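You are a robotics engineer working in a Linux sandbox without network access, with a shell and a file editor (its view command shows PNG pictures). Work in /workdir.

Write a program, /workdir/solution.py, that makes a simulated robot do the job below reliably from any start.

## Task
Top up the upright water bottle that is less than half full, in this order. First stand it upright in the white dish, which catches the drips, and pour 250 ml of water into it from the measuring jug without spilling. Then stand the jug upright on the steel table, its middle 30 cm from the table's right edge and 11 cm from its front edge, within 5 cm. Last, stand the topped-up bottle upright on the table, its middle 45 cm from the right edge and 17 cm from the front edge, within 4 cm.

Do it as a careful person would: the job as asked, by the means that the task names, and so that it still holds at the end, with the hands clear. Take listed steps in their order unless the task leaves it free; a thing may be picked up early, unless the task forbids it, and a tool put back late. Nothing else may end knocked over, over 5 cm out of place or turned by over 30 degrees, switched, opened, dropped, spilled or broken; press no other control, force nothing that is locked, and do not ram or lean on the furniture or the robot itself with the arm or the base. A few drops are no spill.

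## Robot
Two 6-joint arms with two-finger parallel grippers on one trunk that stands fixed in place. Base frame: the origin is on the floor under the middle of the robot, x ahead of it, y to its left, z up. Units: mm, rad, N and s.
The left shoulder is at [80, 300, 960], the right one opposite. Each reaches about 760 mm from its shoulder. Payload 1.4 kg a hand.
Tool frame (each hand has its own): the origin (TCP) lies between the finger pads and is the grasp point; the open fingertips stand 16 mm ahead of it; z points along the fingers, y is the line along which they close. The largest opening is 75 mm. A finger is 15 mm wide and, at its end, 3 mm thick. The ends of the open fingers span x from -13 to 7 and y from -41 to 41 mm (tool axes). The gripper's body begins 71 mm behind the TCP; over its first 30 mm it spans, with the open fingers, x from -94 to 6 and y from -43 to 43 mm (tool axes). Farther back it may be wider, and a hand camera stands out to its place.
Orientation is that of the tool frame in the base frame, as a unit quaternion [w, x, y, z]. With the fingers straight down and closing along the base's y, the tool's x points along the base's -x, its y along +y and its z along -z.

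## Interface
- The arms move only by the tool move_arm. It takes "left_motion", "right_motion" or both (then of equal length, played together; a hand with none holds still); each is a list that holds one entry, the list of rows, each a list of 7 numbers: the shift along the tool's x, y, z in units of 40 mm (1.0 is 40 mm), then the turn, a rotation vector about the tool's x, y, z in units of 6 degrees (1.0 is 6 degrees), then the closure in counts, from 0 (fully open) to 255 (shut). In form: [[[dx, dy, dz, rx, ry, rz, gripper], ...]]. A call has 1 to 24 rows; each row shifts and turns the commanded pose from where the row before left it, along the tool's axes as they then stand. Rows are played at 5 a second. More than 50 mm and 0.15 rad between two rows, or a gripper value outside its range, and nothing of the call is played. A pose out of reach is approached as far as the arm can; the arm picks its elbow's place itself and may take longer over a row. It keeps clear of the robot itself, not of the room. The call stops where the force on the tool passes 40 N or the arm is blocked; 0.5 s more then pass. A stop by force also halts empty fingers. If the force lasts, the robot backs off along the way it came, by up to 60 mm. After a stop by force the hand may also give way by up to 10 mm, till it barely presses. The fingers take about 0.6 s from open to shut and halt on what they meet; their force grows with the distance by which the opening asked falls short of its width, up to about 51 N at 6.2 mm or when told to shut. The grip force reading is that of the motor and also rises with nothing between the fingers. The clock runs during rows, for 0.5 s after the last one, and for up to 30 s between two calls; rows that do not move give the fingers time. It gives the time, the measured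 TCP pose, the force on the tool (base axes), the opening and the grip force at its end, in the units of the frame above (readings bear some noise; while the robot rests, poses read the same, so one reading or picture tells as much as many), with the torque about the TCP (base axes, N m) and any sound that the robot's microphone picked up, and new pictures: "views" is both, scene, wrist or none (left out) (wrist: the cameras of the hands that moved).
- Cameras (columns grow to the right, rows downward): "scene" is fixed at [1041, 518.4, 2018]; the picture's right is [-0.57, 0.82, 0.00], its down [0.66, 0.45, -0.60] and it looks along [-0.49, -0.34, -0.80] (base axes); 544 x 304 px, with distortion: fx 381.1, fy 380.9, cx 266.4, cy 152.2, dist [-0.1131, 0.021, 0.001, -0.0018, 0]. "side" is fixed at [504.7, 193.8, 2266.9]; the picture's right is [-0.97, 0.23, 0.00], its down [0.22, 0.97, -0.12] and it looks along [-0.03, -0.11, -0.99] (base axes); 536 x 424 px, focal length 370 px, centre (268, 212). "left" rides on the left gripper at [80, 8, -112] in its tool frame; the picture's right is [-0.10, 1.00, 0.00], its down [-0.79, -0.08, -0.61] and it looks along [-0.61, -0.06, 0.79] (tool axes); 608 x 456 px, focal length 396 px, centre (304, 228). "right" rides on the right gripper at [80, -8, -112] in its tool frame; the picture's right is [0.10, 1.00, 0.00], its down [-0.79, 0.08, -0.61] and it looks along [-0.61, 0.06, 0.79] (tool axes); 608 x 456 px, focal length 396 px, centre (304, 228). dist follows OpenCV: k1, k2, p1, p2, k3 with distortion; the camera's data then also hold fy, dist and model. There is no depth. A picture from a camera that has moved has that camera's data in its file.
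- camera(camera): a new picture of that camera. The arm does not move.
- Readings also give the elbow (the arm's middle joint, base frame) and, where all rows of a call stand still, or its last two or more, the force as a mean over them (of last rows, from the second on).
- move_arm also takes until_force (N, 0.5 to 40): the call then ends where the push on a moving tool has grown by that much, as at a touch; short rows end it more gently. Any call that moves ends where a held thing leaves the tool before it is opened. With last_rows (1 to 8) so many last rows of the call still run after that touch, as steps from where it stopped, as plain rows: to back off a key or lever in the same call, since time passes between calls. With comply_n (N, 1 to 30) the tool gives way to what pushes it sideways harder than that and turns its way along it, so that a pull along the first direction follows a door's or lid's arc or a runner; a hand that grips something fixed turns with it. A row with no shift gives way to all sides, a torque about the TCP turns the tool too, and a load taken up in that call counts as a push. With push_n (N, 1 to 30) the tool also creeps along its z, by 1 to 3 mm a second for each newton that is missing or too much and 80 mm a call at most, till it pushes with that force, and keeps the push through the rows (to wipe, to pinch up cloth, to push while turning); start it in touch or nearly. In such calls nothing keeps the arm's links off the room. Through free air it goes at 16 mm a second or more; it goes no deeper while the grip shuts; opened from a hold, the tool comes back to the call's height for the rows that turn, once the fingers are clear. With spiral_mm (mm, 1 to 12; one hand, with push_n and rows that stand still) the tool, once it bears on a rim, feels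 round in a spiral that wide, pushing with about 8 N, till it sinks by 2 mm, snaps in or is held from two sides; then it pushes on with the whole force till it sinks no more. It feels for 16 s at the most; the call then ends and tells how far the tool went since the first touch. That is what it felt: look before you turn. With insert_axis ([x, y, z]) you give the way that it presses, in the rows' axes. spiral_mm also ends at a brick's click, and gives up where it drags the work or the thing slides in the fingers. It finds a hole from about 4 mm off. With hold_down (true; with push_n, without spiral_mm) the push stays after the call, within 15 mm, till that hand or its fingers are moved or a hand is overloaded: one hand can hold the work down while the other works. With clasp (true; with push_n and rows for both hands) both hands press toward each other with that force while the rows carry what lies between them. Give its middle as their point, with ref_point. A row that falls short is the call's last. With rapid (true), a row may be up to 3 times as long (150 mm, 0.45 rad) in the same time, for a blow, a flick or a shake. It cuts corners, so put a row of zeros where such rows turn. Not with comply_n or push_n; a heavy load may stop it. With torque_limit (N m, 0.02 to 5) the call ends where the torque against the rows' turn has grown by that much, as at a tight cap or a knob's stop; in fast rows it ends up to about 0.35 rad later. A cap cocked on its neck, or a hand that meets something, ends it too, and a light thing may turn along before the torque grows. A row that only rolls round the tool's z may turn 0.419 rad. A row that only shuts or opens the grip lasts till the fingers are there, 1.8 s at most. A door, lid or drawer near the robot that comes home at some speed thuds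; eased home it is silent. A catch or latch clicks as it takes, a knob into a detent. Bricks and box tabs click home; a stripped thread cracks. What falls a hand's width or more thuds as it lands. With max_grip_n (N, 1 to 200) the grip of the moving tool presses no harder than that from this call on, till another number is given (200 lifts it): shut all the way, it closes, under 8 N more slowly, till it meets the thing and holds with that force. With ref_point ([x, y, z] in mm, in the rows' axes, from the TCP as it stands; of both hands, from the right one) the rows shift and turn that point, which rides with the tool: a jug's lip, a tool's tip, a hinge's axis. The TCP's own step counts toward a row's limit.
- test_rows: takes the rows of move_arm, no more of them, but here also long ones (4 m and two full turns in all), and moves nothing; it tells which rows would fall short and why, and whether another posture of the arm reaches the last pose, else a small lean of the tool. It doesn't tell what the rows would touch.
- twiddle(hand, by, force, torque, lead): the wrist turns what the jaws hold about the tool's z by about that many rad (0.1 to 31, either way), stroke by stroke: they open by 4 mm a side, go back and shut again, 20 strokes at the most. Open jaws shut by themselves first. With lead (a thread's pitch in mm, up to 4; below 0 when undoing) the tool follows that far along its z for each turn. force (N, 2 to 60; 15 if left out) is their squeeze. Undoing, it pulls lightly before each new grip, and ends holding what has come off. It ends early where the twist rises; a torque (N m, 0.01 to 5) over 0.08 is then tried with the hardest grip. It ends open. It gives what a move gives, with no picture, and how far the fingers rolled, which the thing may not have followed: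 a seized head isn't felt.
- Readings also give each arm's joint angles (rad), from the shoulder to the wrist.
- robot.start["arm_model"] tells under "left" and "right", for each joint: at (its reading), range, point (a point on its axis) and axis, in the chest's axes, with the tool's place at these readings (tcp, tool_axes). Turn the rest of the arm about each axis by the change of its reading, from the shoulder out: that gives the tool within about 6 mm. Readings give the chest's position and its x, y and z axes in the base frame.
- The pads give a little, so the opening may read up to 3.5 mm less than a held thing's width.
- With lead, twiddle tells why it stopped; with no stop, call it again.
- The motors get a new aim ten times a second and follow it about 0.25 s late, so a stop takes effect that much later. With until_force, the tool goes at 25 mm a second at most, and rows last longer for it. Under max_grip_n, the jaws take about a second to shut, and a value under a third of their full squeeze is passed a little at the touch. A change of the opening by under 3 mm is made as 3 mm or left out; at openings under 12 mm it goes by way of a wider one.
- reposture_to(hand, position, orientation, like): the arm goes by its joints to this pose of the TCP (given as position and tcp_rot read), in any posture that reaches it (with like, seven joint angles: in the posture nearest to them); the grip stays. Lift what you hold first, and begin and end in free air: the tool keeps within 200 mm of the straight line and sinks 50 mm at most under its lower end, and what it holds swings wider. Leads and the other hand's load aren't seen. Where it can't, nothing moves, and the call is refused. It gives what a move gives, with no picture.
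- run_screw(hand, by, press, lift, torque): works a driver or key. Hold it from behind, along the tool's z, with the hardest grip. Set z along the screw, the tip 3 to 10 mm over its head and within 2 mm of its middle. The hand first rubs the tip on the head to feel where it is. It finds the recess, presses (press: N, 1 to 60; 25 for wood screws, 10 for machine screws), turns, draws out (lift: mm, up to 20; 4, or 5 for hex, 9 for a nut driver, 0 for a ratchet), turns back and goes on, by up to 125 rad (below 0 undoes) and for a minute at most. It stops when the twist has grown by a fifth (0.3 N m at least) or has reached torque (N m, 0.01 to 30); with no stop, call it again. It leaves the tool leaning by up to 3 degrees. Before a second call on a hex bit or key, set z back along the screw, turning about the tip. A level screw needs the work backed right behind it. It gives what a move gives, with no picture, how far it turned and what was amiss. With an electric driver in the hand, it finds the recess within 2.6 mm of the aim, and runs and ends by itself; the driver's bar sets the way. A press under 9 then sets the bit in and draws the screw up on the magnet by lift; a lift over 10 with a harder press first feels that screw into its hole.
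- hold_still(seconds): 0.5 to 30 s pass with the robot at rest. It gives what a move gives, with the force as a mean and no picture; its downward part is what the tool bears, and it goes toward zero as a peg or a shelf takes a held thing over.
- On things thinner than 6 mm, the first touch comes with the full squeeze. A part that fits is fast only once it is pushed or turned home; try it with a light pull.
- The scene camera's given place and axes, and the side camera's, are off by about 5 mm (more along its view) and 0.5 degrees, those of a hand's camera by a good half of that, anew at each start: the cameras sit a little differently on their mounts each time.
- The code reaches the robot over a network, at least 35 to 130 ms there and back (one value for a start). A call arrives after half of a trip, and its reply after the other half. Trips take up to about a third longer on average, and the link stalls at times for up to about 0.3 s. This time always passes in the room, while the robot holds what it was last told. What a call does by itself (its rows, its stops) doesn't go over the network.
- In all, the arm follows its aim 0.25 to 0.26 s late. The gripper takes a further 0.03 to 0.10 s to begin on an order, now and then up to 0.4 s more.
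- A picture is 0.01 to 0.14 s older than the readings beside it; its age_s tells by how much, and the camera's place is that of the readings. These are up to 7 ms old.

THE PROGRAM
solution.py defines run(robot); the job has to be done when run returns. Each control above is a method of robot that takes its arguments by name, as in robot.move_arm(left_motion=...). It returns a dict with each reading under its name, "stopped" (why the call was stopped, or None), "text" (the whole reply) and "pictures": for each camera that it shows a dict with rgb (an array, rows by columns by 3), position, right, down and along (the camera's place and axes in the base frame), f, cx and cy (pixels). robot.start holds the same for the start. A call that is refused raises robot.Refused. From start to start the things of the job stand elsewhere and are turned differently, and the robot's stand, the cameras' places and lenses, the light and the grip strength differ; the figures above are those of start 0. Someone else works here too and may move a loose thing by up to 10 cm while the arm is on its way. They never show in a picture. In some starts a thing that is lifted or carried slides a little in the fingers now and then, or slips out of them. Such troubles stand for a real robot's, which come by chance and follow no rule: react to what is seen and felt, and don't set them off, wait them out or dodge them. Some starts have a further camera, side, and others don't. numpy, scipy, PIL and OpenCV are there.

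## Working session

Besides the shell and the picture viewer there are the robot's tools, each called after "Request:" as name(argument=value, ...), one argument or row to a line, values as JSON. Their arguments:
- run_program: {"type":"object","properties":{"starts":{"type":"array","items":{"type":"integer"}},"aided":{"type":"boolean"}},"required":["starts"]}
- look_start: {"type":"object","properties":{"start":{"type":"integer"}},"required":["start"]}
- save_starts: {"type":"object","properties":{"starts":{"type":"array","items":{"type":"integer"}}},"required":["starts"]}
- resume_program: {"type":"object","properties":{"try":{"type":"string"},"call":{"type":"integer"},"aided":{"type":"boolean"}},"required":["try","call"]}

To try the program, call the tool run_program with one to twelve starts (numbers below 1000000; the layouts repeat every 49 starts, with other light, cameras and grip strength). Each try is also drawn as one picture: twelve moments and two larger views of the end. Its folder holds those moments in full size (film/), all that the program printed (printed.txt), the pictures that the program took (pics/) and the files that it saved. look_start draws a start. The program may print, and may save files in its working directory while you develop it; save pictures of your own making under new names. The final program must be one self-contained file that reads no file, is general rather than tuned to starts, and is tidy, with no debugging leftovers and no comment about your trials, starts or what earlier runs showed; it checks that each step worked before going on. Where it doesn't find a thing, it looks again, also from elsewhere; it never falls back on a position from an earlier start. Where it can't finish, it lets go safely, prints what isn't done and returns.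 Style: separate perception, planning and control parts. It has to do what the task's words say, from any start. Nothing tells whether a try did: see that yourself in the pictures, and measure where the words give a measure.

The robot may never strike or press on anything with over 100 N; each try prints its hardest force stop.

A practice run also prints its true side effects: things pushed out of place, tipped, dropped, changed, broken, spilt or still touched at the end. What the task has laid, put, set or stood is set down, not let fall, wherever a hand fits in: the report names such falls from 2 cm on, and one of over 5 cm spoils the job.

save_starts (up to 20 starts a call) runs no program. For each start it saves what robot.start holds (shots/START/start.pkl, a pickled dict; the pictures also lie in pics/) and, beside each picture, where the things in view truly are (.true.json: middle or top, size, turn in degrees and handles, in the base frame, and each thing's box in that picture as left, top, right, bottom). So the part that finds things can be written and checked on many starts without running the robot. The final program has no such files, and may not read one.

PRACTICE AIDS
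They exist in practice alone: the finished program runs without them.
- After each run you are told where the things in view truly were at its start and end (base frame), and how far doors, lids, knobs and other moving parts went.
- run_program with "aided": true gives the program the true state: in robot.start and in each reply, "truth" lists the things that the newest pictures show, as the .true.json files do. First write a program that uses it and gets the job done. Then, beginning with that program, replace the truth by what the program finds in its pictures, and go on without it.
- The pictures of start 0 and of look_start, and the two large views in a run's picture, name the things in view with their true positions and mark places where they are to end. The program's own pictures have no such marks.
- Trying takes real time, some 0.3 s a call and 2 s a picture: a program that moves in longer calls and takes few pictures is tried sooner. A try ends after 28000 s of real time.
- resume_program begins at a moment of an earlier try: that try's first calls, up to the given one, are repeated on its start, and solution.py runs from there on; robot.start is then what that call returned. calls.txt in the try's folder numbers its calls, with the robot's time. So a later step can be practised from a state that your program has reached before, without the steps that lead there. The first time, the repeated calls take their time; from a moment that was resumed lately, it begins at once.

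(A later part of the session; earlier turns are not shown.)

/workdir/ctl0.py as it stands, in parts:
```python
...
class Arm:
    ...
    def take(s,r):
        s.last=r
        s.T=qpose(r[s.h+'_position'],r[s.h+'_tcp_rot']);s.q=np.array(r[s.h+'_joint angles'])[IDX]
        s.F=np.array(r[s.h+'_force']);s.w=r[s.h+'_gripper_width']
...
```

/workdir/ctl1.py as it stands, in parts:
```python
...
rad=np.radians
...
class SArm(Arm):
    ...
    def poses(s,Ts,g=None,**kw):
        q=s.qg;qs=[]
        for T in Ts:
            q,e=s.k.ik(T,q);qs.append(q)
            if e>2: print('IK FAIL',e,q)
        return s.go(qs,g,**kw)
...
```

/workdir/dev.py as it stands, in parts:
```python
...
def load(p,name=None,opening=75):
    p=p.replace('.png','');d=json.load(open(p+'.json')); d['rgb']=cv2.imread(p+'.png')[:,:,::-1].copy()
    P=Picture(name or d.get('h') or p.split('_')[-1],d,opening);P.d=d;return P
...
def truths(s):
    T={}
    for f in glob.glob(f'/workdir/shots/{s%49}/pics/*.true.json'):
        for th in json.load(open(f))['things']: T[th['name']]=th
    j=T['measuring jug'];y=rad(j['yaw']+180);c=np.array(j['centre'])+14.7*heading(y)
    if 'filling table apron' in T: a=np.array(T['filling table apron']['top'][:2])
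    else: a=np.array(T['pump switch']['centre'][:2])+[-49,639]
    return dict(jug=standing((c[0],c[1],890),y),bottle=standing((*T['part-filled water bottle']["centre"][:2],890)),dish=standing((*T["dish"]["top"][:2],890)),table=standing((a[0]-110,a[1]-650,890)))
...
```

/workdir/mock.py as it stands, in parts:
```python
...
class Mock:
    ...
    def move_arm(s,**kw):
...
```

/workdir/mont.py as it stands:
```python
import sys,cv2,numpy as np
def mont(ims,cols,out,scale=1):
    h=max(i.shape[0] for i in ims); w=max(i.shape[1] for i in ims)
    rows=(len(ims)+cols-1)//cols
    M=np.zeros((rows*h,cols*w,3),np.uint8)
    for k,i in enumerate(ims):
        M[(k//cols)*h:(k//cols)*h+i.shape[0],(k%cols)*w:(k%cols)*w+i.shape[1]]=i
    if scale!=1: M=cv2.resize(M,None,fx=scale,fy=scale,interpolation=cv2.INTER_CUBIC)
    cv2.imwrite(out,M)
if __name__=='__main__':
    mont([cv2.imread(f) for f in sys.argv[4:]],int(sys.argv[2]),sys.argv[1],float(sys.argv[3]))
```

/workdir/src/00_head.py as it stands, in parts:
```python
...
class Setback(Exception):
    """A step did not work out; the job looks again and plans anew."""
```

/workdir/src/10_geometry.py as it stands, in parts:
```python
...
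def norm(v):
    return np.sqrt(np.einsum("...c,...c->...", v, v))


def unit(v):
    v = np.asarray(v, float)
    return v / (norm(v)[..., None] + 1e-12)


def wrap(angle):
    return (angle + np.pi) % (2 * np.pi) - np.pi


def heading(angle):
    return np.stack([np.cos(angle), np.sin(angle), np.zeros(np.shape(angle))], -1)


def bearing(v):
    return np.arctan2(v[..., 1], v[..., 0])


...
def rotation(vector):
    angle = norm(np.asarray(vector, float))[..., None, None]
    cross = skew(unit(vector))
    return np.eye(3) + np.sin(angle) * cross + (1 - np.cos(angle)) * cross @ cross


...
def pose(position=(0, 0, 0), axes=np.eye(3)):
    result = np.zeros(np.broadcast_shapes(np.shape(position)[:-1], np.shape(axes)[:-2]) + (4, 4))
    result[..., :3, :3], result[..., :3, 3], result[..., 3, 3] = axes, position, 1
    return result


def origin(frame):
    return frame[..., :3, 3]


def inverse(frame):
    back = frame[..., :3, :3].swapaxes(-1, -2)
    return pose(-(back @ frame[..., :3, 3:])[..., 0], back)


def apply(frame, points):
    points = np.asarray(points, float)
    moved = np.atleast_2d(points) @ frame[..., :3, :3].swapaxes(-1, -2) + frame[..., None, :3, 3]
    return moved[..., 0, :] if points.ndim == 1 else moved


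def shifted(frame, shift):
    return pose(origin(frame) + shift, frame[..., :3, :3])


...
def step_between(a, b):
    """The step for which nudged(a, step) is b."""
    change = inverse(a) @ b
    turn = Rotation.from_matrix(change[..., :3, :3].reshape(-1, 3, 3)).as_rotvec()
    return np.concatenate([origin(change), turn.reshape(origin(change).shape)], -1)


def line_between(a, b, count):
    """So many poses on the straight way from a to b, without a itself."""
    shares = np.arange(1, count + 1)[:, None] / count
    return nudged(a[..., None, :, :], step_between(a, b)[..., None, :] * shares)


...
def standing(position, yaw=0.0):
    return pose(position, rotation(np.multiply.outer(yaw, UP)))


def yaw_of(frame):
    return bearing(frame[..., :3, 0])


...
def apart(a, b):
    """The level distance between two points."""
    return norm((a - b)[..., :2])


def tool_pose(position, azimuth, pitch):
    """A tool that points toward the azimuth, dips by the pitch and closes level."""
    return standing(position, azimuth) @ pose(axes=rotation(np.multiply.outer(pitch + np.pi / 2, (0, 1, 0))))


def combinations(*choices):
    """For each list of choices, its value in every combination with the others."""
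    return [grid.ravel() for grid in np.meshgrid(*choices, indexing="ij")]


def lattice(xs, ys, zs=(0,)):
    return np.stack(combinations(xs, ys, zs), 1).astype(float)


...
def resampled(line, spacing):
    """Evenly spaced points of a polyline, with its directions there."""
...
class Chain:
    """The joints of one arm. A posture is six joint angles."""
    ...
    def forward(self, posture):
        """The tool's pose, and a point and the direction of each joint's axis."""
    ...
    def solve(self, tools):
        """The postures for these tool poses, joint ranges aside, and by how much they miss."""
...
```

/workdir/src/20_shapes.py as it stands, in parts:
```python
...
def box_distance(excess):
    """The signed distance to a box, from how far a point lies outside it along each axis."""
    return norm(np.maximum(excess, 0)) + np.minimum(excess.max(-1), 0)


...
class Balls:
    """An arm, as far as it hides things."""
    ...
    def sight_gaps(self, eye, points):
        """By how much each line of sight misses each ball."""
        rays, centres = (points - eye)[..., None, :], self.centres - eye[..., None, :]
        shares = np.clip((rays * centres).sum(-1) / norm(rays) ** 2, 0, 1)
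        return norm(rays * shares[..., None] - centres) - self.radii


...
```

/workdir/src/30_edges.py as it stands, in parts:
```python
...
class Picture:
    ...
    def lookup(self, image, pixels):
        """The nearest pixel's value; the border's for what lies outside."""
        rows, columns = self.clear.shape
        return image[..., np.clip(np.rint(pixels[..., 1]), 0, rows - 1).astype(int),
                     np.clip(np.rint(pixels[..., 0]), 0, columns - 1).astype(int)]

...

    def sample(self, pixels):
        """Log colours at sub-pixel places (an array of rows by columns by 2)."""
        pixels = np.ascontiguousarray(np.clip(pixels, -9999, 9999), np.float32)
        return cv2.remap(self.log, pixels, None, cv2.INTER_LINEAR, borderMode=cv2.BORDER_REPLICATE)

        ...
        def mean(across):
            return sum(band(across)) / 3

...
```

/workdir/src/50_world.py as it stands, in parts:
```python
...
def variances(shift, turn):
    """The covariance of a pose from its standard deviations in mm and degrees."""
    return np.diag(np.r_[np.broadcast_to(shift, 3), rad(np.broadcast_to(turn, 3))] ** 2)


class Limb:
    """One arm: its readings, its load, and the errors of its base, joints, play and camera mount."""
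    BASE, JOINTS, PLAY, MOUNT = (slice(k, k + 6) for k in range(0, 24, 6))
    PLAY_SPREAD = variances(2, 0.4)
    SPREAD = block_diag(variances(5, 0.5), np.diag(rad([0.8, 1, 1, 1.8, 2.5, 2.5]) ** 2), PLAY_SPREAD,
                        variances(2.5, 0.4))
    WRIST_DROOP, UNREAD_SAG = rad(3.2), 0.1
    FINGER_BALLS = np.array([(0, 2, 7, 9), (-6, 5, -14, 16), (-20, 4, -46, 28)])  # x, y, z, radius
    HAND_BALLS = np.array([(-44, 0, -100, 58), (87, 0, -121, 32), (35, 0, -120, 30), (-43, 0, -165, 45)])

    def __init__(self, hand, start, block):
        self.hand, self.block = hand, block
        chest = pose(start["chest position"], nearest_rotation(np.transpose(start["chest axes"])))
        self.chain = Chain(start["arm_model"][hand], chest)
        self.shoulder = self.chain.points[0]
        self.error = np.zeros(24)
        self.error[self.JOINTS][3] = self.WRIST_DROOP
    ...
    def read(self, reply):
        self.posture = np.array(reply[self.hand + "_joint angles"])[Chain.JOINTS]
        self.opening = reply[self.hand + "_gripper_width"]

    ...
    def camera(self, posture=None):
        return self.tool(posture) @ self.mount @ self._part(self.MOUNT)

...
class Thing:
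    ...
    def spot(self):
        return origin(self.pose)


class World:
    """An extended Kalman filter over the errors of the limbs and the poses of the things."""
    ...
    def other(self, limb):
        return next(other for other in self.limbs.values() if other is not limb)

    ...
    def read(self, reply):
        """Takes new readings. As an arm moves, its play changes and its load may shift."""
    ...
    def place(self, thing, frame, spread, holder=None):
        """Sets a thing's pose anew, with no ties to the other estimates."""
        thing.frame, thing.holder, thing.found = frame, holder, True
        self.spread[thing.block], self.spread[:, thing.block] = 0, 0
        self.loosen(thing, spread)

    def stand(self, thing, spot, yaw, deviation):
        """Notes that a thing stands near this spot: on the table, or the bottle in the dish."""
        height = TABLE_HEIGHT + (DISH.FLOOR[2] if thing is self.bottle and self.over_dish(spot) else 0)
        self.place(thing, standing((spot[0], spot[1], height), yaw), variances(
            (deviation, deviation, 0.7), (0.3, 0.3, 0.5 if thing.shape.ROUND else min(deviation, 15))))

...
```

```bash
cd /workdir; cat > src/60_plan.py <<'E'
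# ======================================================================================
# Planning: clearances, views, routes, grips and places
# ======================================================================================

WORK_LOW, WORK_HIGH = np.array([10.0, 70.0, 0.0]), np.array([310.0, 850.0, 0.0])  # from the table's corner
LIFT = {"bottle": 62.0, "jug": 35.0}

Grip = namedtuple("Grip", "frame stand_off opening force widths")
Grip.__doc__ = """The tool's poses in the thing's frame, the opening to come with, the squeeze, and the
range of openings that tell of a good hold."""


def unease(value, comfort):
    """0 where the value is comfortable, 1 where it is nil, and more below that."""
    return np.maximum(1 - value / comfort, 0) ** 2


def minimise(cost, seeds, low, high, size):
    """A search by random draws that close in on the best ones."""
    rng = np.random.default_rng(0)
    draws = np.r_[seeds, rng.uniform(low, high, (4 * size, len(low)))]
    for width in np.geomspace(0.12, 0.015, 8):
        best = draws[np.argsort(cost(draws))[:size // 20]]
        scatter = rng.normal(size=(size, len(low))) * (high - low) * width * rng.uniform(0.2, 1, (size, 1))
        draws = np.clip(np.r_[best, np.repeat(best, 20, 0) + scatter], low, high)
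    return draws[np.argmin(cost(draws))]


class Room:
    """What one limb and its load have to keep clear of."""
    FURNITURE = np.array([  # boxes from the table's corner
        [(0, -600, -900), (900, 1400, 0)],  # the table
        [(-30, -600, 0), (900, -10, 60)], [(100, -600, 0), (900, 70, 900)],  # the pump and its post
        [(285, 480, 0), (900, 1400, 130)], [(340, 370, 0), (900, 1400, 130)],  # the heap of bottles
        [(395, 0, 0), (900, 1400, 280)]])
    UNSEEN = np.array([[(-70, -60, 0), (400, 950, 240)]])
    TRUNK = np.array([[(-120, -240, 0), (120, 240, 930)], [(-60, -60, 0), (60, 60, 2000)]])

    def __init__(self, world, limb, without=(), places=(), postures=None, wary=False):
        """places are (thing, pose) pairs to come, postures those that the other limb will take.
        A wary room keeps the hand above all that may stand on the table."""
        self.limb, other = limb, world.other(limb)
        boxes = np.r_[self.FURNITURE, self.UNSEEN] if wary else self.FURNITURE
        self.boxes = np.r_[boxes + world.table.spot, self.TRUNK]
        things = [(thing, thing.pose) for thing in world.loose
                  if thing.found and thing not in without and thing.holder is not limb]
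        self.solids = [(thing.shape, inverse(frame)) for thing, frame in things + list(places)]
        postures = other.posture[None] if postures is None else postures
        balls = other.balls(postures)
        self.arm = Balls(balls.centres.reshape(-1, 3), np.tile(balls.radii, len(postures)))

    def distance(self, points, table=True):
        boxes = self.boxes if table else self.boxes[1:]
        each = points[..., None, :]
        gaps = [box_distance(np.maximum(boxes[:, 0] - each, each - boxes[:, 1])).min(-1)]
        gaps += [shape.distance(apply(back, points)) for shape, back in self.solids]
        if len(self.arm.radii):
            gaps.append((pair_distances(points, self.arm.centres) - self.arm.radii).min(-1))
        return np.min(gaps, 0)

    def clearance(self, postures, opening=75.0):
        balls = self.limb.balls(postures, opening)
        return (self.distance(balls.centres) - balls.radii).min(-1)

    def load_clearance(self, thing, frames):
        return self.distance(apply(frames, thing.shape.skin), table=False).min(-1)

    def strain(self, tools, opening, weight=0.0, centre=np.zeros(3)):
        """0 for tool poses that are easily reached and free, 1 or more for those that can't be used."""
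        chain = self.limb.chain
        postures, misses = self.limb.solve(tools)
        margin = np.minimum(chain.margin(postures), chain.margin(postures + weight * chain.sag(postures, centre)))
        return misses / 2 + unease(margin, 0.25) + unease(self.clearance(postures, opening), 25)


def pair_distances(points, others):
    return np.sqrt(np.maximum(norm(points)[..., None] ** 2 + norm(others) ** 2 - 2 * points @ others.T, 0))


NOWHERE = np.zeros((0, 6))


class Scout:
    """Plans where an empty hand goes to look, and by which route."""
    LOW, HIGH = np.array([-0.9, -1.1, 0.6, -1.3, 0.15, -1.95]), np.array([1.3, 1.2, 2.9, 1.45, 3.0, 1.95])

    def __init__(self, world):
        self.world = world

    def view(self, room, sights, liking=None, shunned=()):
        """A posture from which the sets of points show large, unhidden and against the bare table.
        liking rates the camera's place; shunned are places that were of no use."""
        limb = room.limb

        def cost(postures):
            cameras = limb.camera(postures)
            eyes = origin(cameras)
            total = (3 * unease(room.clearance(postures), 70) + unease(limb.chain.margin(postures), 0.15)
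                     + 0.1 * norm(postures - limb.posture))
            total += sum(self._sight_cost(room, cameras, points) for points in sights) / len(sights)
            total += sum(2 * unease(norm(eyes - eye), 200) for eye in shunned)
            return total + (liking(eyes) if liking else 0)

        best = minimise(cost, limb.posture[None], self.LOW, self.HIGH, 400)
        return limb.posture if cost(limb.posture[None])[0] < cost(best[None])[0] + 0.15 else best

    def _sight_cost(self, room, cameras, points):
        points = points[::max(len(points) // 20, 1)]
        eyes = origin(cameras)[:, None]
        inside = room.limb.lens.depth_in_view(apply(inverse(cameras), points))
        hidden = np.clip(1 - inside / 25, 0, 1) + np.maximum(-inside, 0) / 500
        blocked = np.clip(1 - room.arm.sight_gaps(eyes, points[::5]).min(-1) / 20, 0, 1)
        rays = points - eyes
        behind = points + rays * ((points[:, 2] - TABLE_HEIGHT) / np.maximum(-rays[..., 2], 1))[..., None]
        x, y, _ = np.moveaxis(behind - self.world.table.spot, -1, 0)
        cluttered = np.clip(np.maximum.reduce([(x - 280) / 150, -y / 300, -x / 600, (y - 1300) / 300]), 0, 1)
        distance = norm(rays.mean(1))
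        return (4 * hidden.mean(1) + 2 * blocked.mean(1) + 0.8 * cluttered.mean(1)
                + distance / 400 + 4 * unease(distance, 260))

    def route(self, room, start, goal, opening):
        """Postures that lead to the goal, straight or by one stop, or None."""
        def clearances(vias, count):
            shares = np.linspace(0, 1, count)[:, None]
            vias = vias[:, None]
            return room.clearance(np.concatenate([start + (vias - start) * shares, vias + (goal - vias) * shares], 1),
                                  opening)

        def cost(vias):
            return norm(vias - start) + norm(goal - vias) + 4 * unease(clearances(vias, 7), 50).sum(1)

        via = (start + goal) / 2
        gaps = clearances(via[None], 25)[0]
        ends = min(gaps[0], gaps[-1])
        if gaps.min() < min(40, ends - 3):
            reach = 0.7 + np.abs(goal - start) / 2
            chain = room.limb.chain
            via = minimise(cost, via[None], np.maximum(via - reach, chain.low + 0.05),
                           np.minimum(via + reach, chain.high - 0.05), 60)
            gaps = clearances(via[None], 25)[0]
        return np.array([via, goal]) if gaps.min() > min(12, ends - 5) else None


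class Handler:
    """Plans how the things are gripped, carried and put."""
    NECK_HEIGHT, NECK_PITCHES, NECK_TURNS = 224.0, rad([15, 5, -5]), rad(np.arange(-60, 61, 10))
    BAR = np.array([-94.6, 0.0, 93.0])
    CENTRES = {"bottle": np.array([0.0, 0.0, 60.0]), "jug": np.array([0.0, 0.0, 45.0])}
    JUG_WEIGHT, POUR_TILTS = 7.0, rad([5, 30, 50, 70])

    def __init__(self, world):
        self.world = world
        self.pourer = world.limbs["right"]
        frame = self._pinch(self.BAR, np.pi, rad(2.2), 1, rad(14)) @ pose((0, 0, 10))
        self.handle_grip = Grip(frame, frame @ pose((0, 0, -85)), 42, 200, (6, 17))

    def _room(self, limb, *without):
        return Room(self.world, limb, without, postures=NOWHERE)

    def _held_strain(self, room, thing, frames, grips, weight):
        return room.strain(frames @ grips, 25, weight, apply(inverse(grips), self.CENTRES[thing.name]))

    @staticmethod
    def _pinch(point, outward, slant, side, pitch):
        """A tool that closes across a slanted wall, coming along it from one side."""
        lean = pose(axes=rotation((0, slant, 0)))
        return standing(point, outward) @ lean @ tool_pose((0, 0, 0), side * np.pi / 2, pitch)

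    # ----- the bottle

    def neck_grip(self, spots, weight):
        """The limb and the grip that best take the bottle to all these spots."""
        bottle, options = self.world.bottle, []
        for limb in self.world.limbs.values():
            room = self._room(limb, bottle)
            for pitch in self.NECK_PITCHES:
                tools = self._neck_tools(limb, bottle.spot, pitch)
                costs = (self._neck_costs(room, bottle.spot, tools, weight)
                         + room.strain(tools @ pose((0, 0, -80)), 75))
                cost = costs.min() + 0.3 * (self.NECK_PITCHES[0] - pitch) + sum(
                    self._neck_costs(room, spot, self._neck_tools(limb, spot, pitch), weight).min() for spot in spots)
                options.append((cost, limb, inverse(bottle.pose) @ tools[np.argmin(costs)]))
        cost, limb, frame = min(options, key=lambda option: option[0])
        if cost > 4 * (len(spots) + 1):
            raise Setback("the bottle or its place is out of reach")
        return limb, Grip(frame, frame @ pose((0, 0, -80)), 75, 25, (18, 36))

    def _neck_tools(self, limb, spot, pitch):
        return tool_pose(spot + UP * self.NECK_HEIGHT, bearing(spot - limb.shoulder) + self.NECK_TURNS, pitch)

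    def _neck_costs(self, room, spot, tools, weight):
        centres = apply(inverse(tools), spot + self.CENTRES["bottle"])
        azimuths = wrap(bearing(tools[:, :3, 2]) - bearing(spot - room.limb.shoulder))
        return (room.strain(tools, 75, weight, centres) + 0.2 * azimuths ** 2
                + 0.3 * room.strain(shifted(tools, UP * LIFT["bottle"]), 25, weight, centres))

    def bottle_pose(self, limb, grip, spot, weight):
        """The upright pose at the spot that suits the limb, given the tool's frame on the bottle."""
        turns = bearing(spot - limb.shoulder) + self.NECK_TURNS - bearing(grip[:3, 2])
        frames = standing(spot, turns)
        room = self._room(limb, self.world.bottle)
        costs = self._neck_costs(room, spot, frames @ grip, weight) + room.strain(frames @ grip @ pose((0, 0, -80)), 75)
        return frames[np.argmin(costs)]

    def dish_spot(self, home):
        """Where the dish has to stand for pouring: where it is, or nearer to the pouring arm."""
        world, dish = self.world, self.world.dish.spot
        ways, turns = combinations(np.arange(20, 161, 15), rad([-50, -25, 0, 25, 50]))
        spots = np.r_[[dish], dish + ways[:, None] * heading(bearing(self.pourer.shoulder - dish) + turns)]
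        edge = spots[:, 0] - world.table.spot[0]
        room = self._room(self.pourer, world.dish, world.bottle)
        costs = (self._pour_costs(spots + DISH.FLOOR)[1].min(1) + apart(spots, dish) / 400
                 + 0.15 * (apart(spots, dish) > 1) + 0.1 * (apart(spots, home) > DISH_LEEWAY - 10))
        costs[1:] += (2 * unease(edge - 40, 25) + unease(apart(spots, world.table.spot + JUG_GOAL) - 90, 70)
                      + 2 * unease(room.load_clearance(world.dish, pose(spots)), 25))[1:]
        return spots[np.argmin(costs)]

    def last_spots(self, home):
        """Where the dish and the bottle end: each within its leeway, and apart from one another."""
        world = self.world
        goal, dish = world.table.spot + BOTTLE_GOAL, world.dish.spot
        offsets = lattice(np.arange(-48, 49, 3), np.arange(-48, 49, 3))
        dishes = np.r_[[dish], home + offsets[norm(offsets) < DISH_LEEWAY]]
        bottles = goal + offsets[norm(offsets) < BOTTLE_LEEWAY]
        reach = np.min([apart(bottles, limb.shoulder) for limb in world.limbs.values()], 0)
        jug_gap = JUG.distance(apply(inverse(world.jug.pose), bottles + UP * 100)) - 32
        bottle_costs = (2 * unease(BOTTLE_LEEWAY - apart(bottles, goal), 22) + apart(bottles, goal) / 200
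                        + unease(730 - reach, 70) + unease(jug_gap, 25))
        dish_costs = (2 * unease(DISH_LEEWAY - apart(dishes, home), 16) + apart(dishes, dish) / 1000
                      + 0.12 * (apart(dishes, dish) > 1) + unease(dishes[:, 0] - world.table.spot[0] - 30, 20)
                      + unease(JUG.distance(apply(inverse(world.jug.pose), dishes + UP * 35)) - 61, 15))
        costs = dish_costs[:, None] + bottle_costs + unease(pair_distances(dishes, bottles) - 90, 18)
        best_dish, best_bottle = np.unravel_index(np.argmin(costs), costs.shape)
        return dishes[best_dish], bottles[best_bottle]

    # ----- the jug

    def handle_strain(self, frames):
        """How hard it is to lift the jug by its handle at these poses."""
        room, grip, jug = self._room(self.pourer, self.world.jug), self.handle_grip, self.world.jug
        return np.maximum.reduce([
            room.strain(frames @ grip.stand_off, grip.opening), room.strain(frames @ grip.frame, grip.opening),
            self._held_strain(room, jug, shifted(frames, UP * LIFT["jug"]), grip.frame, self.JUG_WEIGHT)])

    def rim_stroke(self):
        """A pinch of the rim, and the pose to which it slides the jug so that the handle can be taken."""
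        jug = self.world.jug
        room = self._room(self.pourer, jug)
        angles, sides, pitches = combinations(rad(np.r_[-135:-30:15, 45:150:15]), (-1, 1), rad([25, 40, 55]))
        points = heading(angles) * 58 + np.outer(JUG.LIP[2] - 8 * np.tan(pitches), UP)
        grips = self._pinch(points, angles, JUG.SLANT, sides, pitches) @ pose((0, 0, 4))
        strains = np.maximum(room.strain(jug.pose @ grips, 42), room.strain(jug.pose @ shifted(grips, UP * 55), 42))
        usable = np.argsort(strains)[:max(min((strains < 0.7).sum(), 30), 1)]
        grips, strains = grips[usable], strains[usable]

        toward = unit((self.pourer.shoulder - jug.spot) * (1, 1, 0))
        shifts = np.r_[np.outer((0, 40, 80), toward), [(0, -50, 0), (0, 50, 0), (50, 0, 0)]]
        picks, turns = combinations(np.arange(len(shifts)), rad(np.arange(-150, 151, 15)))
        shares = np.array([0.25, 0.5, 0.75, 1])
        paths = standing(jug.spot + shifts[picks, None] * shares[:, None], yaw_of(jug.pose) + np.outer(turns, shares))
        ends = paths[:, -1]
        left = self.handle_strain(ends)
        askew = np.abs(wrap(yaw_of(ends) - bearing(origin(ends) - self.pourer.shoulder) - np.pi / 2))
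        edge = origin(ends)[:, 0] - self.world.table.spot[0]
        costs = (2 * np.minimum(left, 1) + askew * np.where(left > 0.5, 1, 0.15) + norm(shifts[picks]) / 200
                 + 0.05 * np.abs(turns) + 2 * unease(room.load_clearance(jug, paths).min(1), 15)
                 + 2 * unease(edge - min(40, edge[0] - 25), 25))
        best = np.argsort(costs)[:60]
        tools = ends[best, None] @ grips
        totals = costs[best, None] + strains + 2 * self._held_strain(room, jug, ends[best, None], grips, 3.0)
        totals += 2 * room.strain(shifted(tools, UP * 55), 42)
        for index in np.argsort(totals, None)[:40]:
            path, grip = paths[best[index // len(grips)]], grips[index % len(grips)]
            if room.strain(path @ grip, 10).max() < 0.9 and norm(step_between(jug.pose, path[-1])) > 0.1:
                return Grip(grip, shifted(grip, UP * 55), 42, 200, (0, 14)), path
        raise Setback("the jug can't be turned to the hand")

    def jug_pose(self):
        """The pose at the jug's goal that suits the arm and leaves room for the bottle."""
        world, jug = self.world, self.world.jug
        goal = world.table.spot + JUG_GOAL
        xs, ys, turns = combinations((-25, 0, 25), (-30, -15, 0, 15), rad(np.arange(45, 150, 15)))
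        frames = standing(goal + np.c_[xs, ys, 0 * xs], bearing(goal - self.pourer.shoulder) + turns)
        frames = frames @ pose(-JUG.MIDDLE)
        room = Room(world, self.pourer, places=[(world.bottle, pose(world.table.spot + BOTTLE_GOAL))], postures=NOWHERE)
        costs = (self.handle_strain(frames) + unease(room.load_clearance(jug, frames), 45) + np.hypot(xs, ys) / 60
                 + 0.1 * np.abs(turns - np.pi / 2))
        return frames[np.argmin(costs)]

    @staticmethod
    def pouring_pose(mouth, azimuth, tilt, back=0.0):
        """The jug with its lip over the mouth (or so far back), as low as is safely clear of the bottle."""
        turn = rotation((0, tilt, 0))
        wall = (resampled(JUG.FRONT, 2)[0] - JUG.LIP) @ turn.T - (LIP_BEHIND, 0, 0)
        radii, heights = BOTTLE.samples.T
        under = np.abs(wall[:, :1]) < radii + LIP_CLEARANCE / 2
        rise = np.where(under, heights - BOTTLE.MOUTH[2] - wall[:, 2:], 0).max() + LIP_CLEARANCE
        lip = mouth - (LIP_BEHIND + back) * heading(azimuth) + rise * UP
        return standing(lip, azimuth) @ pose(axes=turn) @ pose(-JUG.LIP)

    def _pour_costs(self, spots):
        azimuths = bearing(spots - self.pourer.shoulder)[:, None] + rad(np.arange(45, 101, 11))
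        room = self._room(self.pourer, *self.world.loose)
        mouths = spots[:, None] + BOTTLE.MOUTH
        costs = [self._held_strain(room, self.world.jug, self.pouring_pose(mouths, azimuths, tilt),
                                   self.handle_grip.frame, self.JUG_WEIGHT - 2.5 * tilt) for tilt in self.POUR_TILTS]
        return azimuths, np.max(costs, 0)

    def pour_azimuth(self):
        """The direction in which the spout best points at the bottle, and the strain of that."""
        azimuths, costs = self._pour_costs(self.world.bottle.spot[None])
        best = np.argmin(costs[0] + 0.02 * np.abs(np.arange(costs.shape[1]) - 3))
        return azimuths[0, best], costs[0, best]

    # ----- either of them

    def carry_route(self, thing, start, end):
        """Poses that take a held thing from start to end, by a detour where that is easier."""
        limb = thing.holder
        room, grip = Room(self.world, limb), inverse(thing.frame)
        middle = line_between(start, end, 2)[0]
        detours = lattice((-100, -50, 0, 50), (-120, -60, 0, 60), (0, 50))
        vias = shifted(middle, detours)
        paths = np.concatenate([line_between(start, vias, 5), line_between(vias, end, 5)], 1)
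        gaps = room.load_clearance(thing, paths)
        strains = self._held_strain(room, thing, paths, grip, limb.weight)
        best = np.argmin((unease(gaps, 20) + strains).sum(1) + norm(detours) / 100)
        if gaps[best].min() < min(0, gaps[best, 0], gaps[best, -1]) - 3:
            raise Setback(f"there is no free way for the {thing.name}")
        return paths[best]


LIP_BEHIND, LIP_CLEARANCE = 3.5, 8.0


E
cat > src/70_arm.py <<'E'
# ======================================================================================
# Control: the motion of one soft arm
# ======================================================================================

Pace = namedtuple("Pace", "shift turn")  # for each row
BRISK, STEADY, GENTLE = Pace(42, 0.13), Pace(18, 0.07), Pace(9, 0.04)
LADEN = Pace(24, 0.07)  # for each reposture


class Arm:
    """Leads a limb through wanted postures. Its command runs ahead of them by the sag under the
    load and by a trim that makes up for friction."""
    LARGEST_LEAD = 65.0  # move_arm takes a command far ahead of the tool for a blocked arm

    def __init__(self, robot, world, limb):
        self.robot, self.world, self.limb = robot, world, limb
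        self.goal = self.command = limb.posture
        self.trim = np.zeros(6)
        self.closure = 0.0

    def follow(self, postures, pace, weight=None):
        """Goes through the postures, while the borne weight changes evenly to the given one."""
        limb, chain = self.limb, self.limb.chain
        weights = np.linspace(limb.weight, limb.weight if weight is None else weight, len(postures) + 1)[1:]
        if weights[-1] < limb.weight:
            trims = self.trim * (weights / limb.weight)[:, None]
        else:
            trims = np.tile(self.trim, (len(postures), 1))
        commands = postures + weights[:, None] * chain.sag(postures, limb.centre) + trims
        commands = np.r_[[self.command], np.clip(commands, chain.low, chain.high - 0.01)]
        lead = norm(origin(chain.forward(commands[1:])[0]) - origin(chain.forward(postures)[0])).max()
        self.goal, self.trim, limb.weight = postures[-1], trims[-1], weights[-1]
        if lead > self.LARGEST_LEAD:
            for command in self._spaced(commands, LADEN, ease=False)[1:]:
                self._reposture(command)
        else:
            self._play(self._spaced(commands, pace, ease=True))

    def move(self, tools, pace, weight=None):
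        """Takes the tool on straight lines through these true poses."""
        corners = np.r_[[self.limb.tool(self.goal)], np.reshape(tools, (-1, 4, 4))]
        count = int(norm(np.diff(origin(corners), axis=0)).max() / 20) + 2
        before, self.limb.weight = self.limb.weight, self.limb.weight if weight is None else weight
        postures, misses = self.limb.solve(line_between(corners[:-1], corners[1:], count).reshape(-1, 4, 4))
        self.limb.weight = before
        if misses.max() > 8 or self.limb.chain.margin(postures).min() < -0.2:
            raise Setback(f"the {self.limb.hand} hand can't get there")
        self.follow(postures, pace, weight)

    def travel(self, postures):
        self.trim = np.zeros(6)
        self.follow(postures, BRISK)

    def miss(self, point=(0, 0, 0)):
        """How far a point of the tool lies off its wanted place."""
        return apply(self.limb.tool(), point) - apply(self.limb.tool(self.goal), point)

    def take_up(self, share):
        """Adds a share of the joints' lag to the trim."""
        self.trim = np.clip(self.trim + share * (self.goal - self.limb.posture), -0.12, 0.12)

    def settle(self, tolerance, point=(0, 0, 0), rounds=3):
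        for _ in range(rounds):
            if norm(self.miss(point)) < tolerance:
                return
            self.take_up(0.7)
            self.follow(self.goal[None], STEADY)

    def weigh(self):
        """The weight that the hanging load has, by how far the joints give way to it."""
        limb = self.limb
        sag = limb.chain.sag(limb.posture, limb.centre)
        return (sag * Chain.STIFFNESS) @ (self.command - limb.posture) / ((sag * Chain.STIFFNESS) @ sag)

    def open(self, width, wait=True):
        self.closure = 255 * (1 - width / 75)
        if wait:
            self._play(np.array([self.command] * 3))

    def shut(self, force):
        self.closure = 255.0
        self._play(np.array([self.command] * 6), max_grip_n=force)

    def rest(self, seconds):
        self.world.read(self.robot.hold_still(seconds=seconds))

    def _spaced(self, commands, pace, ease):
        """The way through the commands, cut into steps that keep the pace."""
        def at(places):
            return np.stack([np.interp(places, np.arange(len(commands)), joint) for joint in commands.T], 1)

        places = np.linspace(0, len(commands) - 1, 40 + 4 * len(commands))
        tools = self.limb.chain.forward(at(places))[0]
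        steps = step_between(tools[:-1], tools[1:])
        effort = np.r_[0, np.cumsum(np.maximum(norm(steps[:, :3]) / pace.shift, norm(steps[:, 3:]) / pace.turn) + 1e-9)]
        count = int(np.ceil(effort[-1]))
        sizes = np.r_[0.5, np.ones(count - 1), 0.5] if ease and effort[-1] > 0.5 else np.ones(count)
        return at(np.interp(np.r_[0, np.cumsum(sizes)] * effort[-1] / sizes.sum(), effort, places))

    def _play(self, commands, **options):
        tools = self.limb.chain.forward(commands)[0]
        rows = step_between(tools[:-1], tools[1:]) / np.repeat([40, rad(6)], 3)
        rows = np.c_[rows, np.full(len(rows), self.closure)].tolist()
        for first in range(0, len(rows), 24):
            motion = {self.limb.hand + "_motion": [rows[first:first + 24]]}
            self._done(self.robot.move_arm(**motion, **options), commands[min(first + 24, len(rows))])

    def _reposture(self, command):
        tool = self.limb.chain.forward(command)[0]
        self._done(self.robot.reposture_to(
            hand=self.limb.hand, position=origin(tool).tolist(), like=np.insert(command, 2, 0).tolist(),
            orientation=np.roll(Rotation.from_matrix(tool[:3, :3]).as_quat(), 1).tolist()), command)

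    def _done(self, reply, command):
        self.world.read(reply)
        self.command = command
        if reply["stopped"]:
            self.goal = self.command = self.limb.posture
            self.trim = np.zeros(6)
            raise Setback(f"the {self.limb.hand} arm stopped: {reply['stopped']}")


E
python3 - <<'E'
s=open('/workdir/src/30_edges.py').read()
s=s.replace('''    def sample(self, pixels):''','''    def depth_in_view(self, points):
        """How many pixels the points show inside the clear part of the picture (below 0 outside)."""
        if "depth" not in self._maps:
            inner, outer = (cv2.distanceTransform(np.uint8(mask), cv2.DIST_L2, 3) for mask in (self.clear, ~self.clear))
            self._maps["depth"] = inner - outer
        pixels = self.pixels(points)
        beyond = norm(pixels - np.clip(pixels, 0, self.clear.shape[::-1]))
        return np.maximum(self.lookup(self._maps["depth"], pixels) - beyond, -1000) - 1000 * (points[..., 2] < 30)

    def sample(self, pixels):''')
open('/workdir/src/30_edges.py','w').write(s)
E
cat > t11.py <<'E'
from dev import *
def world(s):
    S=pickle.load(open(f'shots/{s}/start.pkl','rb'));W=World(S);T=truths(s)
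    W.place(W.table,T['table'],variances(1,.1))
    for t in W.loose: W.stand(t,origin(T[t.name]),yaw_of(T[t.name]),2)
    return W
if __name__=='__main__':
  for s in range(39):
    W=world(s);H=Handler(W);t=time.time();home=W.dish.spot
    D=H.dish_spot(home);d=D-home
    limb,g=H.neck_grip([home+DISH.FLOOR,D+DISH.FLOOR],2.3);out=f'{s:2d} dish {apart(home,H.pourer.shoulder):.0f} move {d[:2].round()} neck {limb.hand[0]} p{-np.degrees(np.arcsin(g.frame[2,2])):.0f}'
    W.stand(W.dish,D,0,2);W.stand(W.bottle,D,0,2);az,c=H.pour_azimuth();out+=f' pour {np.degrees(az-bearing(D-H.pourer.shoulder)):.0f} {c:.2f}'
    for k in range(3):
        c=H.handle_strain(W.jug.pose);out+=f' | h{np.degrees(wrap(yaw_of(W.jug.pose)+np.pi)):.0f} {c:.2f}'
        if c<.5: break
        try: g,path=H.rim_stroke()
        except Setback as e: out+=str(e);break
        out+=f' rim p{-np.degrees(np.arcsin(g.frame[2,2])):.0f} sh{apart(origin(path[-1]),W.jug.spot):.0f}';W.stand(W.jug,origin(path[-1]),yaw_of(path[-1]),2)
    F=H.jug_pose();W.stand(W.jug,origin(F),yaw_of(F),2);out+=f' | jug {(apply(F,JUG.MIDDLE)-W.table.spot-JUG_GOAL)[:2].round()} h{np.degrees(wrap(yaw_of(F)+np.pi)):.0f} {H.handle_strain(F):.2f}'
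    D2,B=H.last_spots(home);out+=f' | dish {apart(D2,D):.0f}/{apart(D2,home):.0f} bot {apart(B,W.table.spot+BOTTLE_GOAL):.0f} gap {apart(D2,B):.0f}'
    limb,g=H.neck_grip([D2+DISH.FLOOR,B],4.8);out+=f' {limb.hand[0]} p{-np.degrees(np.arcsin(g.frame[2,2])):.0f}'
    print(out,f'{time.time()-t:.1f}s')
E
timeout 500 python3 t11.py
```

```text
 0 dish 562 move [0. 0.] neck l p15 pour 78 0.00 | h113 261.60 rim p25 sh40 | h-142 0.00 | jug [ 0. 15.] h-97 0.23 | dish 0/0 bot 7 gap 107 r p15 0.6s
 1 dish 645 move [ -8. -80.] neck l p15 pour 78 0.02 | h-58 78.64 rim p25 sh40 | h-73 0.74 rim p25 sh80 | h-88 0.10 | jug [-25. -15.] h-123 0.01 | dish 47/34 bot 16 gap 111 r p5 0.5s
 2 dish 612 move [ -3. -20.] neck l p15 pour 78 0.06 | h91 356.31the jug can't be turned to the hand | jug [-25. -15.] h-98 0.00 | dish 0/20 bot 0 gap 127 r p5 0.6s
 3 dish 632 move [-21. -28.] neck l p5 pour 78 0.10 | h77 294.53 rim p25 sh0 | h2 305.90 rim p25 sh40 | h-88 0.00 | jug [-25.   0.] h-83 0.13 | dish 0/35 bot 0 gap 114 r p-5 0.9s
 4 dish 525 move [0. 0.] neck l p15 pour 78 0.00 | h-56 38.22 rim p25 sh0 | h-86 0.75 rim p25 sh80 | h-131 0.32 | jug [  0. -30.] h-118 0.00 | dish 0/0 bot 0 gap 137 r p15 0.5s
 5 dish 581 move [0. 0.] neck l p5 pour 78 0.00 | h50 287.39 rim p25 sh80 | h-70 0.01 | jug [25. 15.] h-112 0.53 | dish 39/39 bot 28 gap 93 r p15 0.5s
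 6 dish 710 move [-97. -52.] neck l p-5 pour 78 0.08 | h122 264.25 rim p25 sh80 | h-163 6.76 rim p25 sh0 | h-88 0.01 | jug [-25. -30.] h-93 0.00 | dish 110/34 bot 17 gap 108 r p-5 0.6s
 7 dish 617 move [-16. -12.] neck l p15 pour 78 0.03 | h-115 0.00 | jug [ 0. 15.] h-122 0.00 | dish 0/20 bot 0 gap 121 r p5 0.3s
 8 dish 575 move [0. 0.] neck l p15 pour 78 0.00 | h109 280.05 rim p25 sh40 | h-176 250.82 rim p25 sh40 | h-131 0.04 | jug [0. 0.] h-112 0.01 | dish 0/0 bot 0 gap 135 r p15 0.6s
 9 dish 576 move [0. 0.] neck l p5 pour 78 0.00 | h157 261.38 rim p25 sh80 | h-128 0.54 rim p40 sh40 | h-113 0.01 | jug [  0. -15.] h-112 0.01 | dish 0/0 bot 0 gap 135 r p15 0.6s
10 dish 516 move [0. 0.] neck l p15 pour 78 0.00 | h-52 0.74 rim p55 sh0 | h-82 0.01 | jug [-25.  15.] h-97 0.01 | dish 0/0 bot 0 gap 142 r p15 0.5s
11 dish 555 move [0. 0.] neck l p15 pour 78 0.00 | h-7 295.36 rim p25 sh80 | h-97 0.00 | jug [-25. -30.] h-88 0.02 | dish 0/0 bot 0 gap 119 r p15 0.5s
12 dish 581 move [0. 0.] neck l p15 pour 78 0.00 | h-65 0.53 rim p55 sh0 | h-80 0.00 | jug [25. 15.] h-97 0.73 | dish 34/34 bot 3 gap 108 r p15 0.5s
13 dish 580 move [0. 0.] neck l p5 pour 78 0.00 | h86 312.45 rim p25 sh80 | h-4 243.68 rim p25 sh0 | h-109 0.00 | jug [0. 0.] h-103 0.10 | dish 27/27 bot 0 gap 108 r p15 0.7s
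14 dish 574 move [0. 0.] neck l p15 pour 78 0.00 | h-56 1.89 rim p40 sh80 | h-86 0.00 | jug [-25. -30.] h-82 0.15 | dish 0/0 bot 0 gap 107 r p15 0.5s
15 dish 600 move [0. 0.] neck l p5 pour 78 0.07 | h-18 305.92 rim p25 sh80 | h-78 0.01 | jug [-25. -15.] h-98 0.00 | dish 0/0 bot 0 gap 148 r p5 0.5s
16 dish 638 move [-50.  -3.] neck l p5 pour 78 0.00 | h-27 81.86 rim p25 sh40 | h-102 0.01 | jug [ 0. 15.] h-127 0.00 | dish 18/33 bot 0 gap 108 r p15 0.5s
17 dish 637 move [-31. -16.] neck l p5 pour 78 0.16 | h-66 0.74 rim p25 sh0 | h-96 0.00 | jug [-25.  15.] h-98 0.00 | dish 0/35 bot 0 gap 109 r p-5 0.4s
18 dish 575 move [0. 0.] neck l p15 pour 78 0.00 | h171 227.67 rim p25 sh0 | h-129 0.07 | jug [ 0. 15.] h-97 0.21 | dish 0/0 bot 0 gap 121 r p15 0.6s
19 dish 660 move [-60. -25.] neck r p-5 pour 78 0.00 | h111 221.09 rim p25 sh40 | h-159 0.04 | jug [25. 15.] h-103 0.66 | dish 43/34 bot 0 gap 107 r p5 0.5s
20 dish 578 move [0. 0.] neck l p-5 pour 78 0.00 | h74 247.65 rim p25 sh0 | h-16 253.59 rim p25 sh0 | h-91 0.00 | jug [-25. -30.] h-88 0.02 | dish 0/0 bot 0 gap 139 r p5 0.7s
21 dish 557 move [0. 0.] neck r p15 pour 78 0.00 | h-64 0.74 rim p40 sh0 | h-94 0.03 | jug [-25. -30.] h-118 0.00 | dish 0/0 bot 8 gap 107 r p15 0.5s
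22 dish 555 move [0. 0.] neck l p15 pour 78 0.00 | h-9 266.68 rim p25 sh40 | h-99 0.00 | jug [ 0. 15.] h-112 0.01 | dish 0/0 bot 0 gap 144 r p15 0.5s
23 dish 647 move [  5. -95.] neck l p15 pour 78 0.00 | h-81 0.35 | jug [-25.  15.] h-92 0.01 | dish 62/34 bot 0 gap 173 l p5 0.3s
24 dish 550 move [0. 0.] neck l p5 pour 78 0.00 | h-157 201.42 rim p25 sh80 | h-127 0.00 | jug [ 0. 15.] h-118 0.00 | dish 0/0 bot 0 gap 135 r p15 0.4s
25 dish 622 move [  1. -35.] neck l p5 pour 78 0.10 | h56 255.49 rim p25 sh40 | h-64 0.54 rim p40 sh0 | h-79 0.00 | jug [25. 15.] h-97 0.73 | dish 0/35 bot 0 gap 190 r p15 0.7s
26 dish 578 move [0. 0.] neck l p15 pour 78 0.00 | h96 333.05the jug can't be turned to the hand | jug [-25.  15.] h-92 0.00 | dish 0/0 bot 3 gap 108 r p5 0.5s
27 dish 640 move [-44. -24.] neck l p5 pour 78 0.00 | h-88 0.74 rim p25 sh80 | h-103 0.00 | jug [-25. -30.] h-82 0.15 | dish 32/34 bot 0 gap 109 r p15 0.4s
28 dish 656 move [-61. -23.] neck l p-5 pour 78 0.00 | h120 226.21 rim p25 sh0 | h-150 0.01 | jug [-25. -15.] h-88 0.02 | dish 64/34 bot 4 gap 108 r p5 0.6s
29 dish 604 move [ -1. -20.] neck l p15 pour 78 0.00 | h-108 0.31 | jug [ 0. 15.] h-107 0.04 | dish 0/20 bot 0 gap 123 r p5 0.3s
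30 dish 575 move [0. 0.] neck l p15 pour 78 0.00 | h-72 0.75 rim p25 sh80 | h-117 0.01 | jug [ 0. 15.] h-127 0.00 | dish 0/0 bot 0 gap 135 r p15 0.5s
31 dish 594 move [0. 0.] neck l p15 pour 78 0.00 | h-21 230.43 rim p40 sh0 | h-81 0.00 | jug [25. 15.] h-97 0.73 | dish 0/0 bot 0 gap 125 r p15 0.8s
32 dish 594 move [0. 0.] neck l p15 pour 78 0.00 | h-155 77.36 rim p25 sh80 | h-110 0.00 | jug [0. 0.] h-112 0.01 | dish 31/31 bot 0 gap 107 r p15 0.4s
33 dish 576 move [0. 0.] neck l p15 pour 78 0.00 | h-74 0.12 | jug [  0. -30.] h-127 0.00 | dish 0/0 bot 0 gap 135 r p15 0.3s
34 dish 570 move [0. 0.] neck l p15 pour 78 0.00 | h-43 0.74 rim p25 sh0 | h-103 0.00 | jug [-25.  15.] h-97 0.01 | dish 0/0 bot 0 gap 109 r p15 0.5s
35 dish 551 move [0. 0.] neck l p15 pour 78 0.00 | h-103 0.75 rim p40 sh40 | h-118 0.01 | jug [ 0. 15.] h-112 0.01 | dish 0/0 bot 0 gap 144 r p15 0.4s
36 dish 663 move [-56. -33.] neck l p15 pour 78 0.03 | h-95 0.74 rim p25 sh80 | h-125 0.45 | jug [ 25. -15.] h-122 0.45 | dish 81/34 bot 3 gap 107 l p5 0.4s
37 dish 534 move [0. 0.] neck l p15 pour 78 0.00 | h-133 0.32 | jug [-25. -30.] h-97 0.00 | dish 0/0 bot 0 gap 135 r p15 0.3s
38 dish 575 move [0. 0.] neck l p5 pour 78 0.00 | h-63 0.72 rim p40 sh0 | h-93 0.00 | jug [25. 15.] h-88 0.75 | dish 34/34 bot 15 gap 107 r p15 0.5s
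```

```bash
cd /workdir; python3 - <<'E'
s=open('/workdir/src/60_plan.py').read()
s=s.replace('''    def clearance(self, postures, opening=75.0):
        balls = self.limb.balls(postures, opening)
        return (self.distance(balls.centres) - balls.radii).min(-1)''','''    def clearance(self, postures, opening=75.0, table=True):
        balls = self.limb.balls(postures, opening)
        return (self.distance(balls.centres, table) - balls.radii).min(-1)''')
s=s.replace('''        """0 for tool poses that are easily reached and free, 1 or more for those that can't be used."""''','''        """0 for tool poses that are easily reached and free, 1 or more for those that can't be used.
        The grips are high enough to clear the table."""''')
s=s.replace("return misses / 2 + unease(margin, 0.25) + unease(self.clearance(postures, opening), 25)","gaps = self.clearance(postures, opening, table=False)\n        return np.minimum(misses / 2 + unease(margin, 0.2) + unease(gaps, 25), 10)")
s=s.replace('''        best = np.argsort(costs)[:60]
        tools = ends[best, None] @ grips
        totals = costs[best, None] + strains + 2 * self._held_strain(room, jug, ends[best, None], grips, 3.0)
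        totals += 2 * room.strain(shifted(tools, UP * 55), 42)
        for index in np.argsort(totals, None)[:40]:
            path, grip = paths[best[index // len(grips)]], grips[index % len(grips)]
            if room.strain(path @ grip, 10).max() < 0.9 and norm(step_between(jug.pose, path[-1])) > 0.1:
                return Grip(grip, shifted(grip, UP * 55), 42, 200, (0, 14)), path
''','''        totals = costs[:, None] + strains + 3 * self._held_strain(room, jug, ends[:, None], grips, 3.0)
        best = np.unravel_index(np.argsort(totals, None)[:80], totals.shape)
        paths, grips = paths[best[0]], grips[best[1]]
        tools = paths @ grips[:, None]
        strains = np.maximum(room.strain(tools, 10).max(1), room.strain(shifted(tools[:, -1], UP * 55), 42))
        pick = np.argmin(totals[best] + 3 * strains)
        if strains[pick] < 1 and norm(step_between(jug.pose, paths[pick, -1])) > 0.1:
            return Grip(grips[pick], shifted(grips[pick], UP * 55), 42, 200, (0, 14)), paths[pick]
''')
s=s.replace("max(min((strains < 0.7).sum(), 30), 1)","np.clip((strains < 0.7).sum(), 1, 36)")
open('/workdir/src/60_plan.py','w').write(s)
s=open('/workdir/src/50_world.py').read()
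s=s.replace("(87, 0, -121, 32)","(83, 0, -121, 30)")
open('/workdir/src/50_world.py','w').write(s)
E
timeout 500 python3 t11.py | cut -d'|' -f1-6 | sed 's/neck.*pour 78//; s/| dish.*//'
```

```text
 0 dish 562 move [0. 0.]  0.00 | h113 10.00 rim p25 sh0 | h-142 0.01 | jug [-25.  15.] h-97 0.01 
 1 dish 645 move [ -8. -80.]  0.00 | h-58 10.00the jug can't be turned to the hand | jug [-25.  15.] h-48 0.00 
 2 dish 612 move [ -3. -20.]  0.00 | h91 10.00 rim p25 sh80 | h46 10.00 rim p25 sh80 | h-44 0.00 | jug [-25.  15.] h-68 0.01 
 3 dish 632 move [-21. -28.]  0.02 | h77 10.00 rim p25 sh0 | h2 10.00 rim p25 sh0 | h-73 0.01 | jug [ 0. 15.] h-83 0.00 
 4 dish 525 move [0. 0.]  0.00 | h-56 10.00 rim p25 sh0 | h-86 0.00 | jug [-25.  15.] h-58 0.00 
 5 dish 581 move [0. 0.]  0.00 | h50 10.00 rim p25 sh40 | h-55 0.02 | jug [-25. -30.] h-82 0.00 
 6 dish 710 move [-97. -52.]  0.01 | h122 10.00 rim p25 sh80 | h-178 10.00 rim p25 sh0 | h-103 0.00 | jug [25. 15.] h-93 0.00 
 7 dish 617 move [-16. -12.]  0.00 | h-115 0.00 | jug [ 0. 15.] h-92 0.00 
 8 dish 575 move [0. 0.]  0.00 | h109 10.00 rim p25 sh40 | h-176 10.00 rim p25 sh0 | h-101 0.00 | jug [-25. -30.] h-82 0.00 
 9 dish 576 move [0. 0.]  0.00 | h157 10.00 rim p25 sh40 | h-143 0.01 | jug [-25.  15.] h-52 0.00 
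10 dish 516 move [0. 0.]  0.00 | h-52 0.01 | jug [-25.  15.] h-97 0.01 
11 dish 555 move [0. 0.]  0.00 | h-7 10.00 rim p25 sh0 | h-82 0.01 | jug [-25.  15.] h-73 0.00 
12 dish 581 move [0. 0.]  0.00 | h-65 0.01 | jug [25. 15.] h-97 0.00 
13 dish 580 move [0. 0.]  0.00 | h86 10.00 rim p25 sh80 | h-4 10.00 rim p25 sh0 | h-79 0.01 | jug [0. 0.] h-88 0.00 
14 dish 574 move [0. 0.]  0.00 | h-56 1.89 rim p25 sh0 | h-86 0.00 | jug [ 25. -15.] h-127 0.01 
15 dish 600 move [0. 0.]  0.01 | h-18 10.00 rim p25 sh0 | h-78 0.01 | jug [25.  0.] h-128 0.00 
16 dish 638 move [-31. -17.]  0.09 | h-27 10.00 rim p25 sh0 | h-72 0.01 | jug [-25. -30.] h-67 0.00 
17 dish 637 move [-31. -16.]  0.06 | h-66 0.01 | jug [-25.  15.] h-83 0.01 
18 dish 575 move [0. 0.]  0.00 | h171 10.00 rim p25 sh0 | h-99 0.00 | jug [ 0. 15.] h-97 0.00 
19 dish 660 move [-60. -25.]  0.00 | h111 10.00 rim p25 sh40 | h-159 0.00 | jug [25. 15.] h-103 0.00 
20 dish 578 move [0. 0.]  0.00 | h74 10.00 rim p25 sh0 | h-16 10.00 rim p25 sh0 | h-91 0.00 | jug [25.  0.] h-118 0.01 
21 dish 557 move [0. 0.]  0.00 | h-64 0.25 | jug [  0. -30.] h-73 0.00 
22 dish 555 move [0. 0.]  0.00 | h-9 10.00 rim p25 sh0 | h-84 0.00 | jug [ 25. -30.] h-67 0.00 
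23 dish 647 move [  4. -80.]  0.00 | h-81 0.00 | jug [-25.  15.] h-77 0.00 
24 dish 550 move [0. 0.]  0.00 | h-157 10.00 rim p25 sh0 | h-97 0.00 | jug [-25. -30.] h-88 0.00 
25 dish 622 move [  1. -35.]  0.02 | h56 10.00 rim p25 sh50 | h-49 0.01 | jug [0. 0.] h-82 0.00 
26 dish 578 move [0. 0.]  0.00 | h96 10.00 rim p25 sh80 | h21 10.00 rim p25 sh0 | h-69 0.00 | jug [  0. -15.] h-122 0.00 
27 dish 640 move [-50.  -3.]  0.00 | h-88 0.00 | jug [-25. -30.] h-67 0.00 
28 dish 656 move [-61. -23.]  0.00 | h120 10.00 rim p25 sh0 | h-150 0.00 | jug [-25. -15.] h-88 0.00 
29 dish 604 move [0. 0.]  0.15 | h-108 0.00 | jug [ 0. 15.] h-107 0.00 
30 dish 575 move [0. 0.]  0.00 | h-72 0.01 | jug [-25. -30.] h-52 0.00 
31 dish 594 move [0. 0.]  0.00 | h-21 10.00 rim p40 sh0 | h-81 0.00 | jug [25. 15.] h-97 0.00 
32 dish 594 move [0. 0.]  0.00 | h-155 10.00 rim p25 sh0 | h-95 0.00 | jug [-25. -30.] h-52 0.00 
33 dish 576 move [0. 0.]  0.00 | h-74 0.00 | jug [ 25. -30.] h-112 0.01 
34 dish 570 move [0. 0.]  0.00 | h-43 0.02 | jug [-25.  15.] h-97 0.01 
35 dish 551 move [0. 0.]  0.00 | h-103 0.01 | jug [-25. -30.] h-67 0.00 
36 dish 663 move [-56. -33.]  0.00 | h-95 0.00 | jug [-25.   0.] h-47 0.00 
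37 dish 534 move [0. 0.]  0.00 | h-133 0.00 | jug [-25. -30.] h-67 0.00 
38 dish 575 move [0. 0.]  0.00 | h-63 0.06 | jug [25. 15.] h-88 0.01 
```

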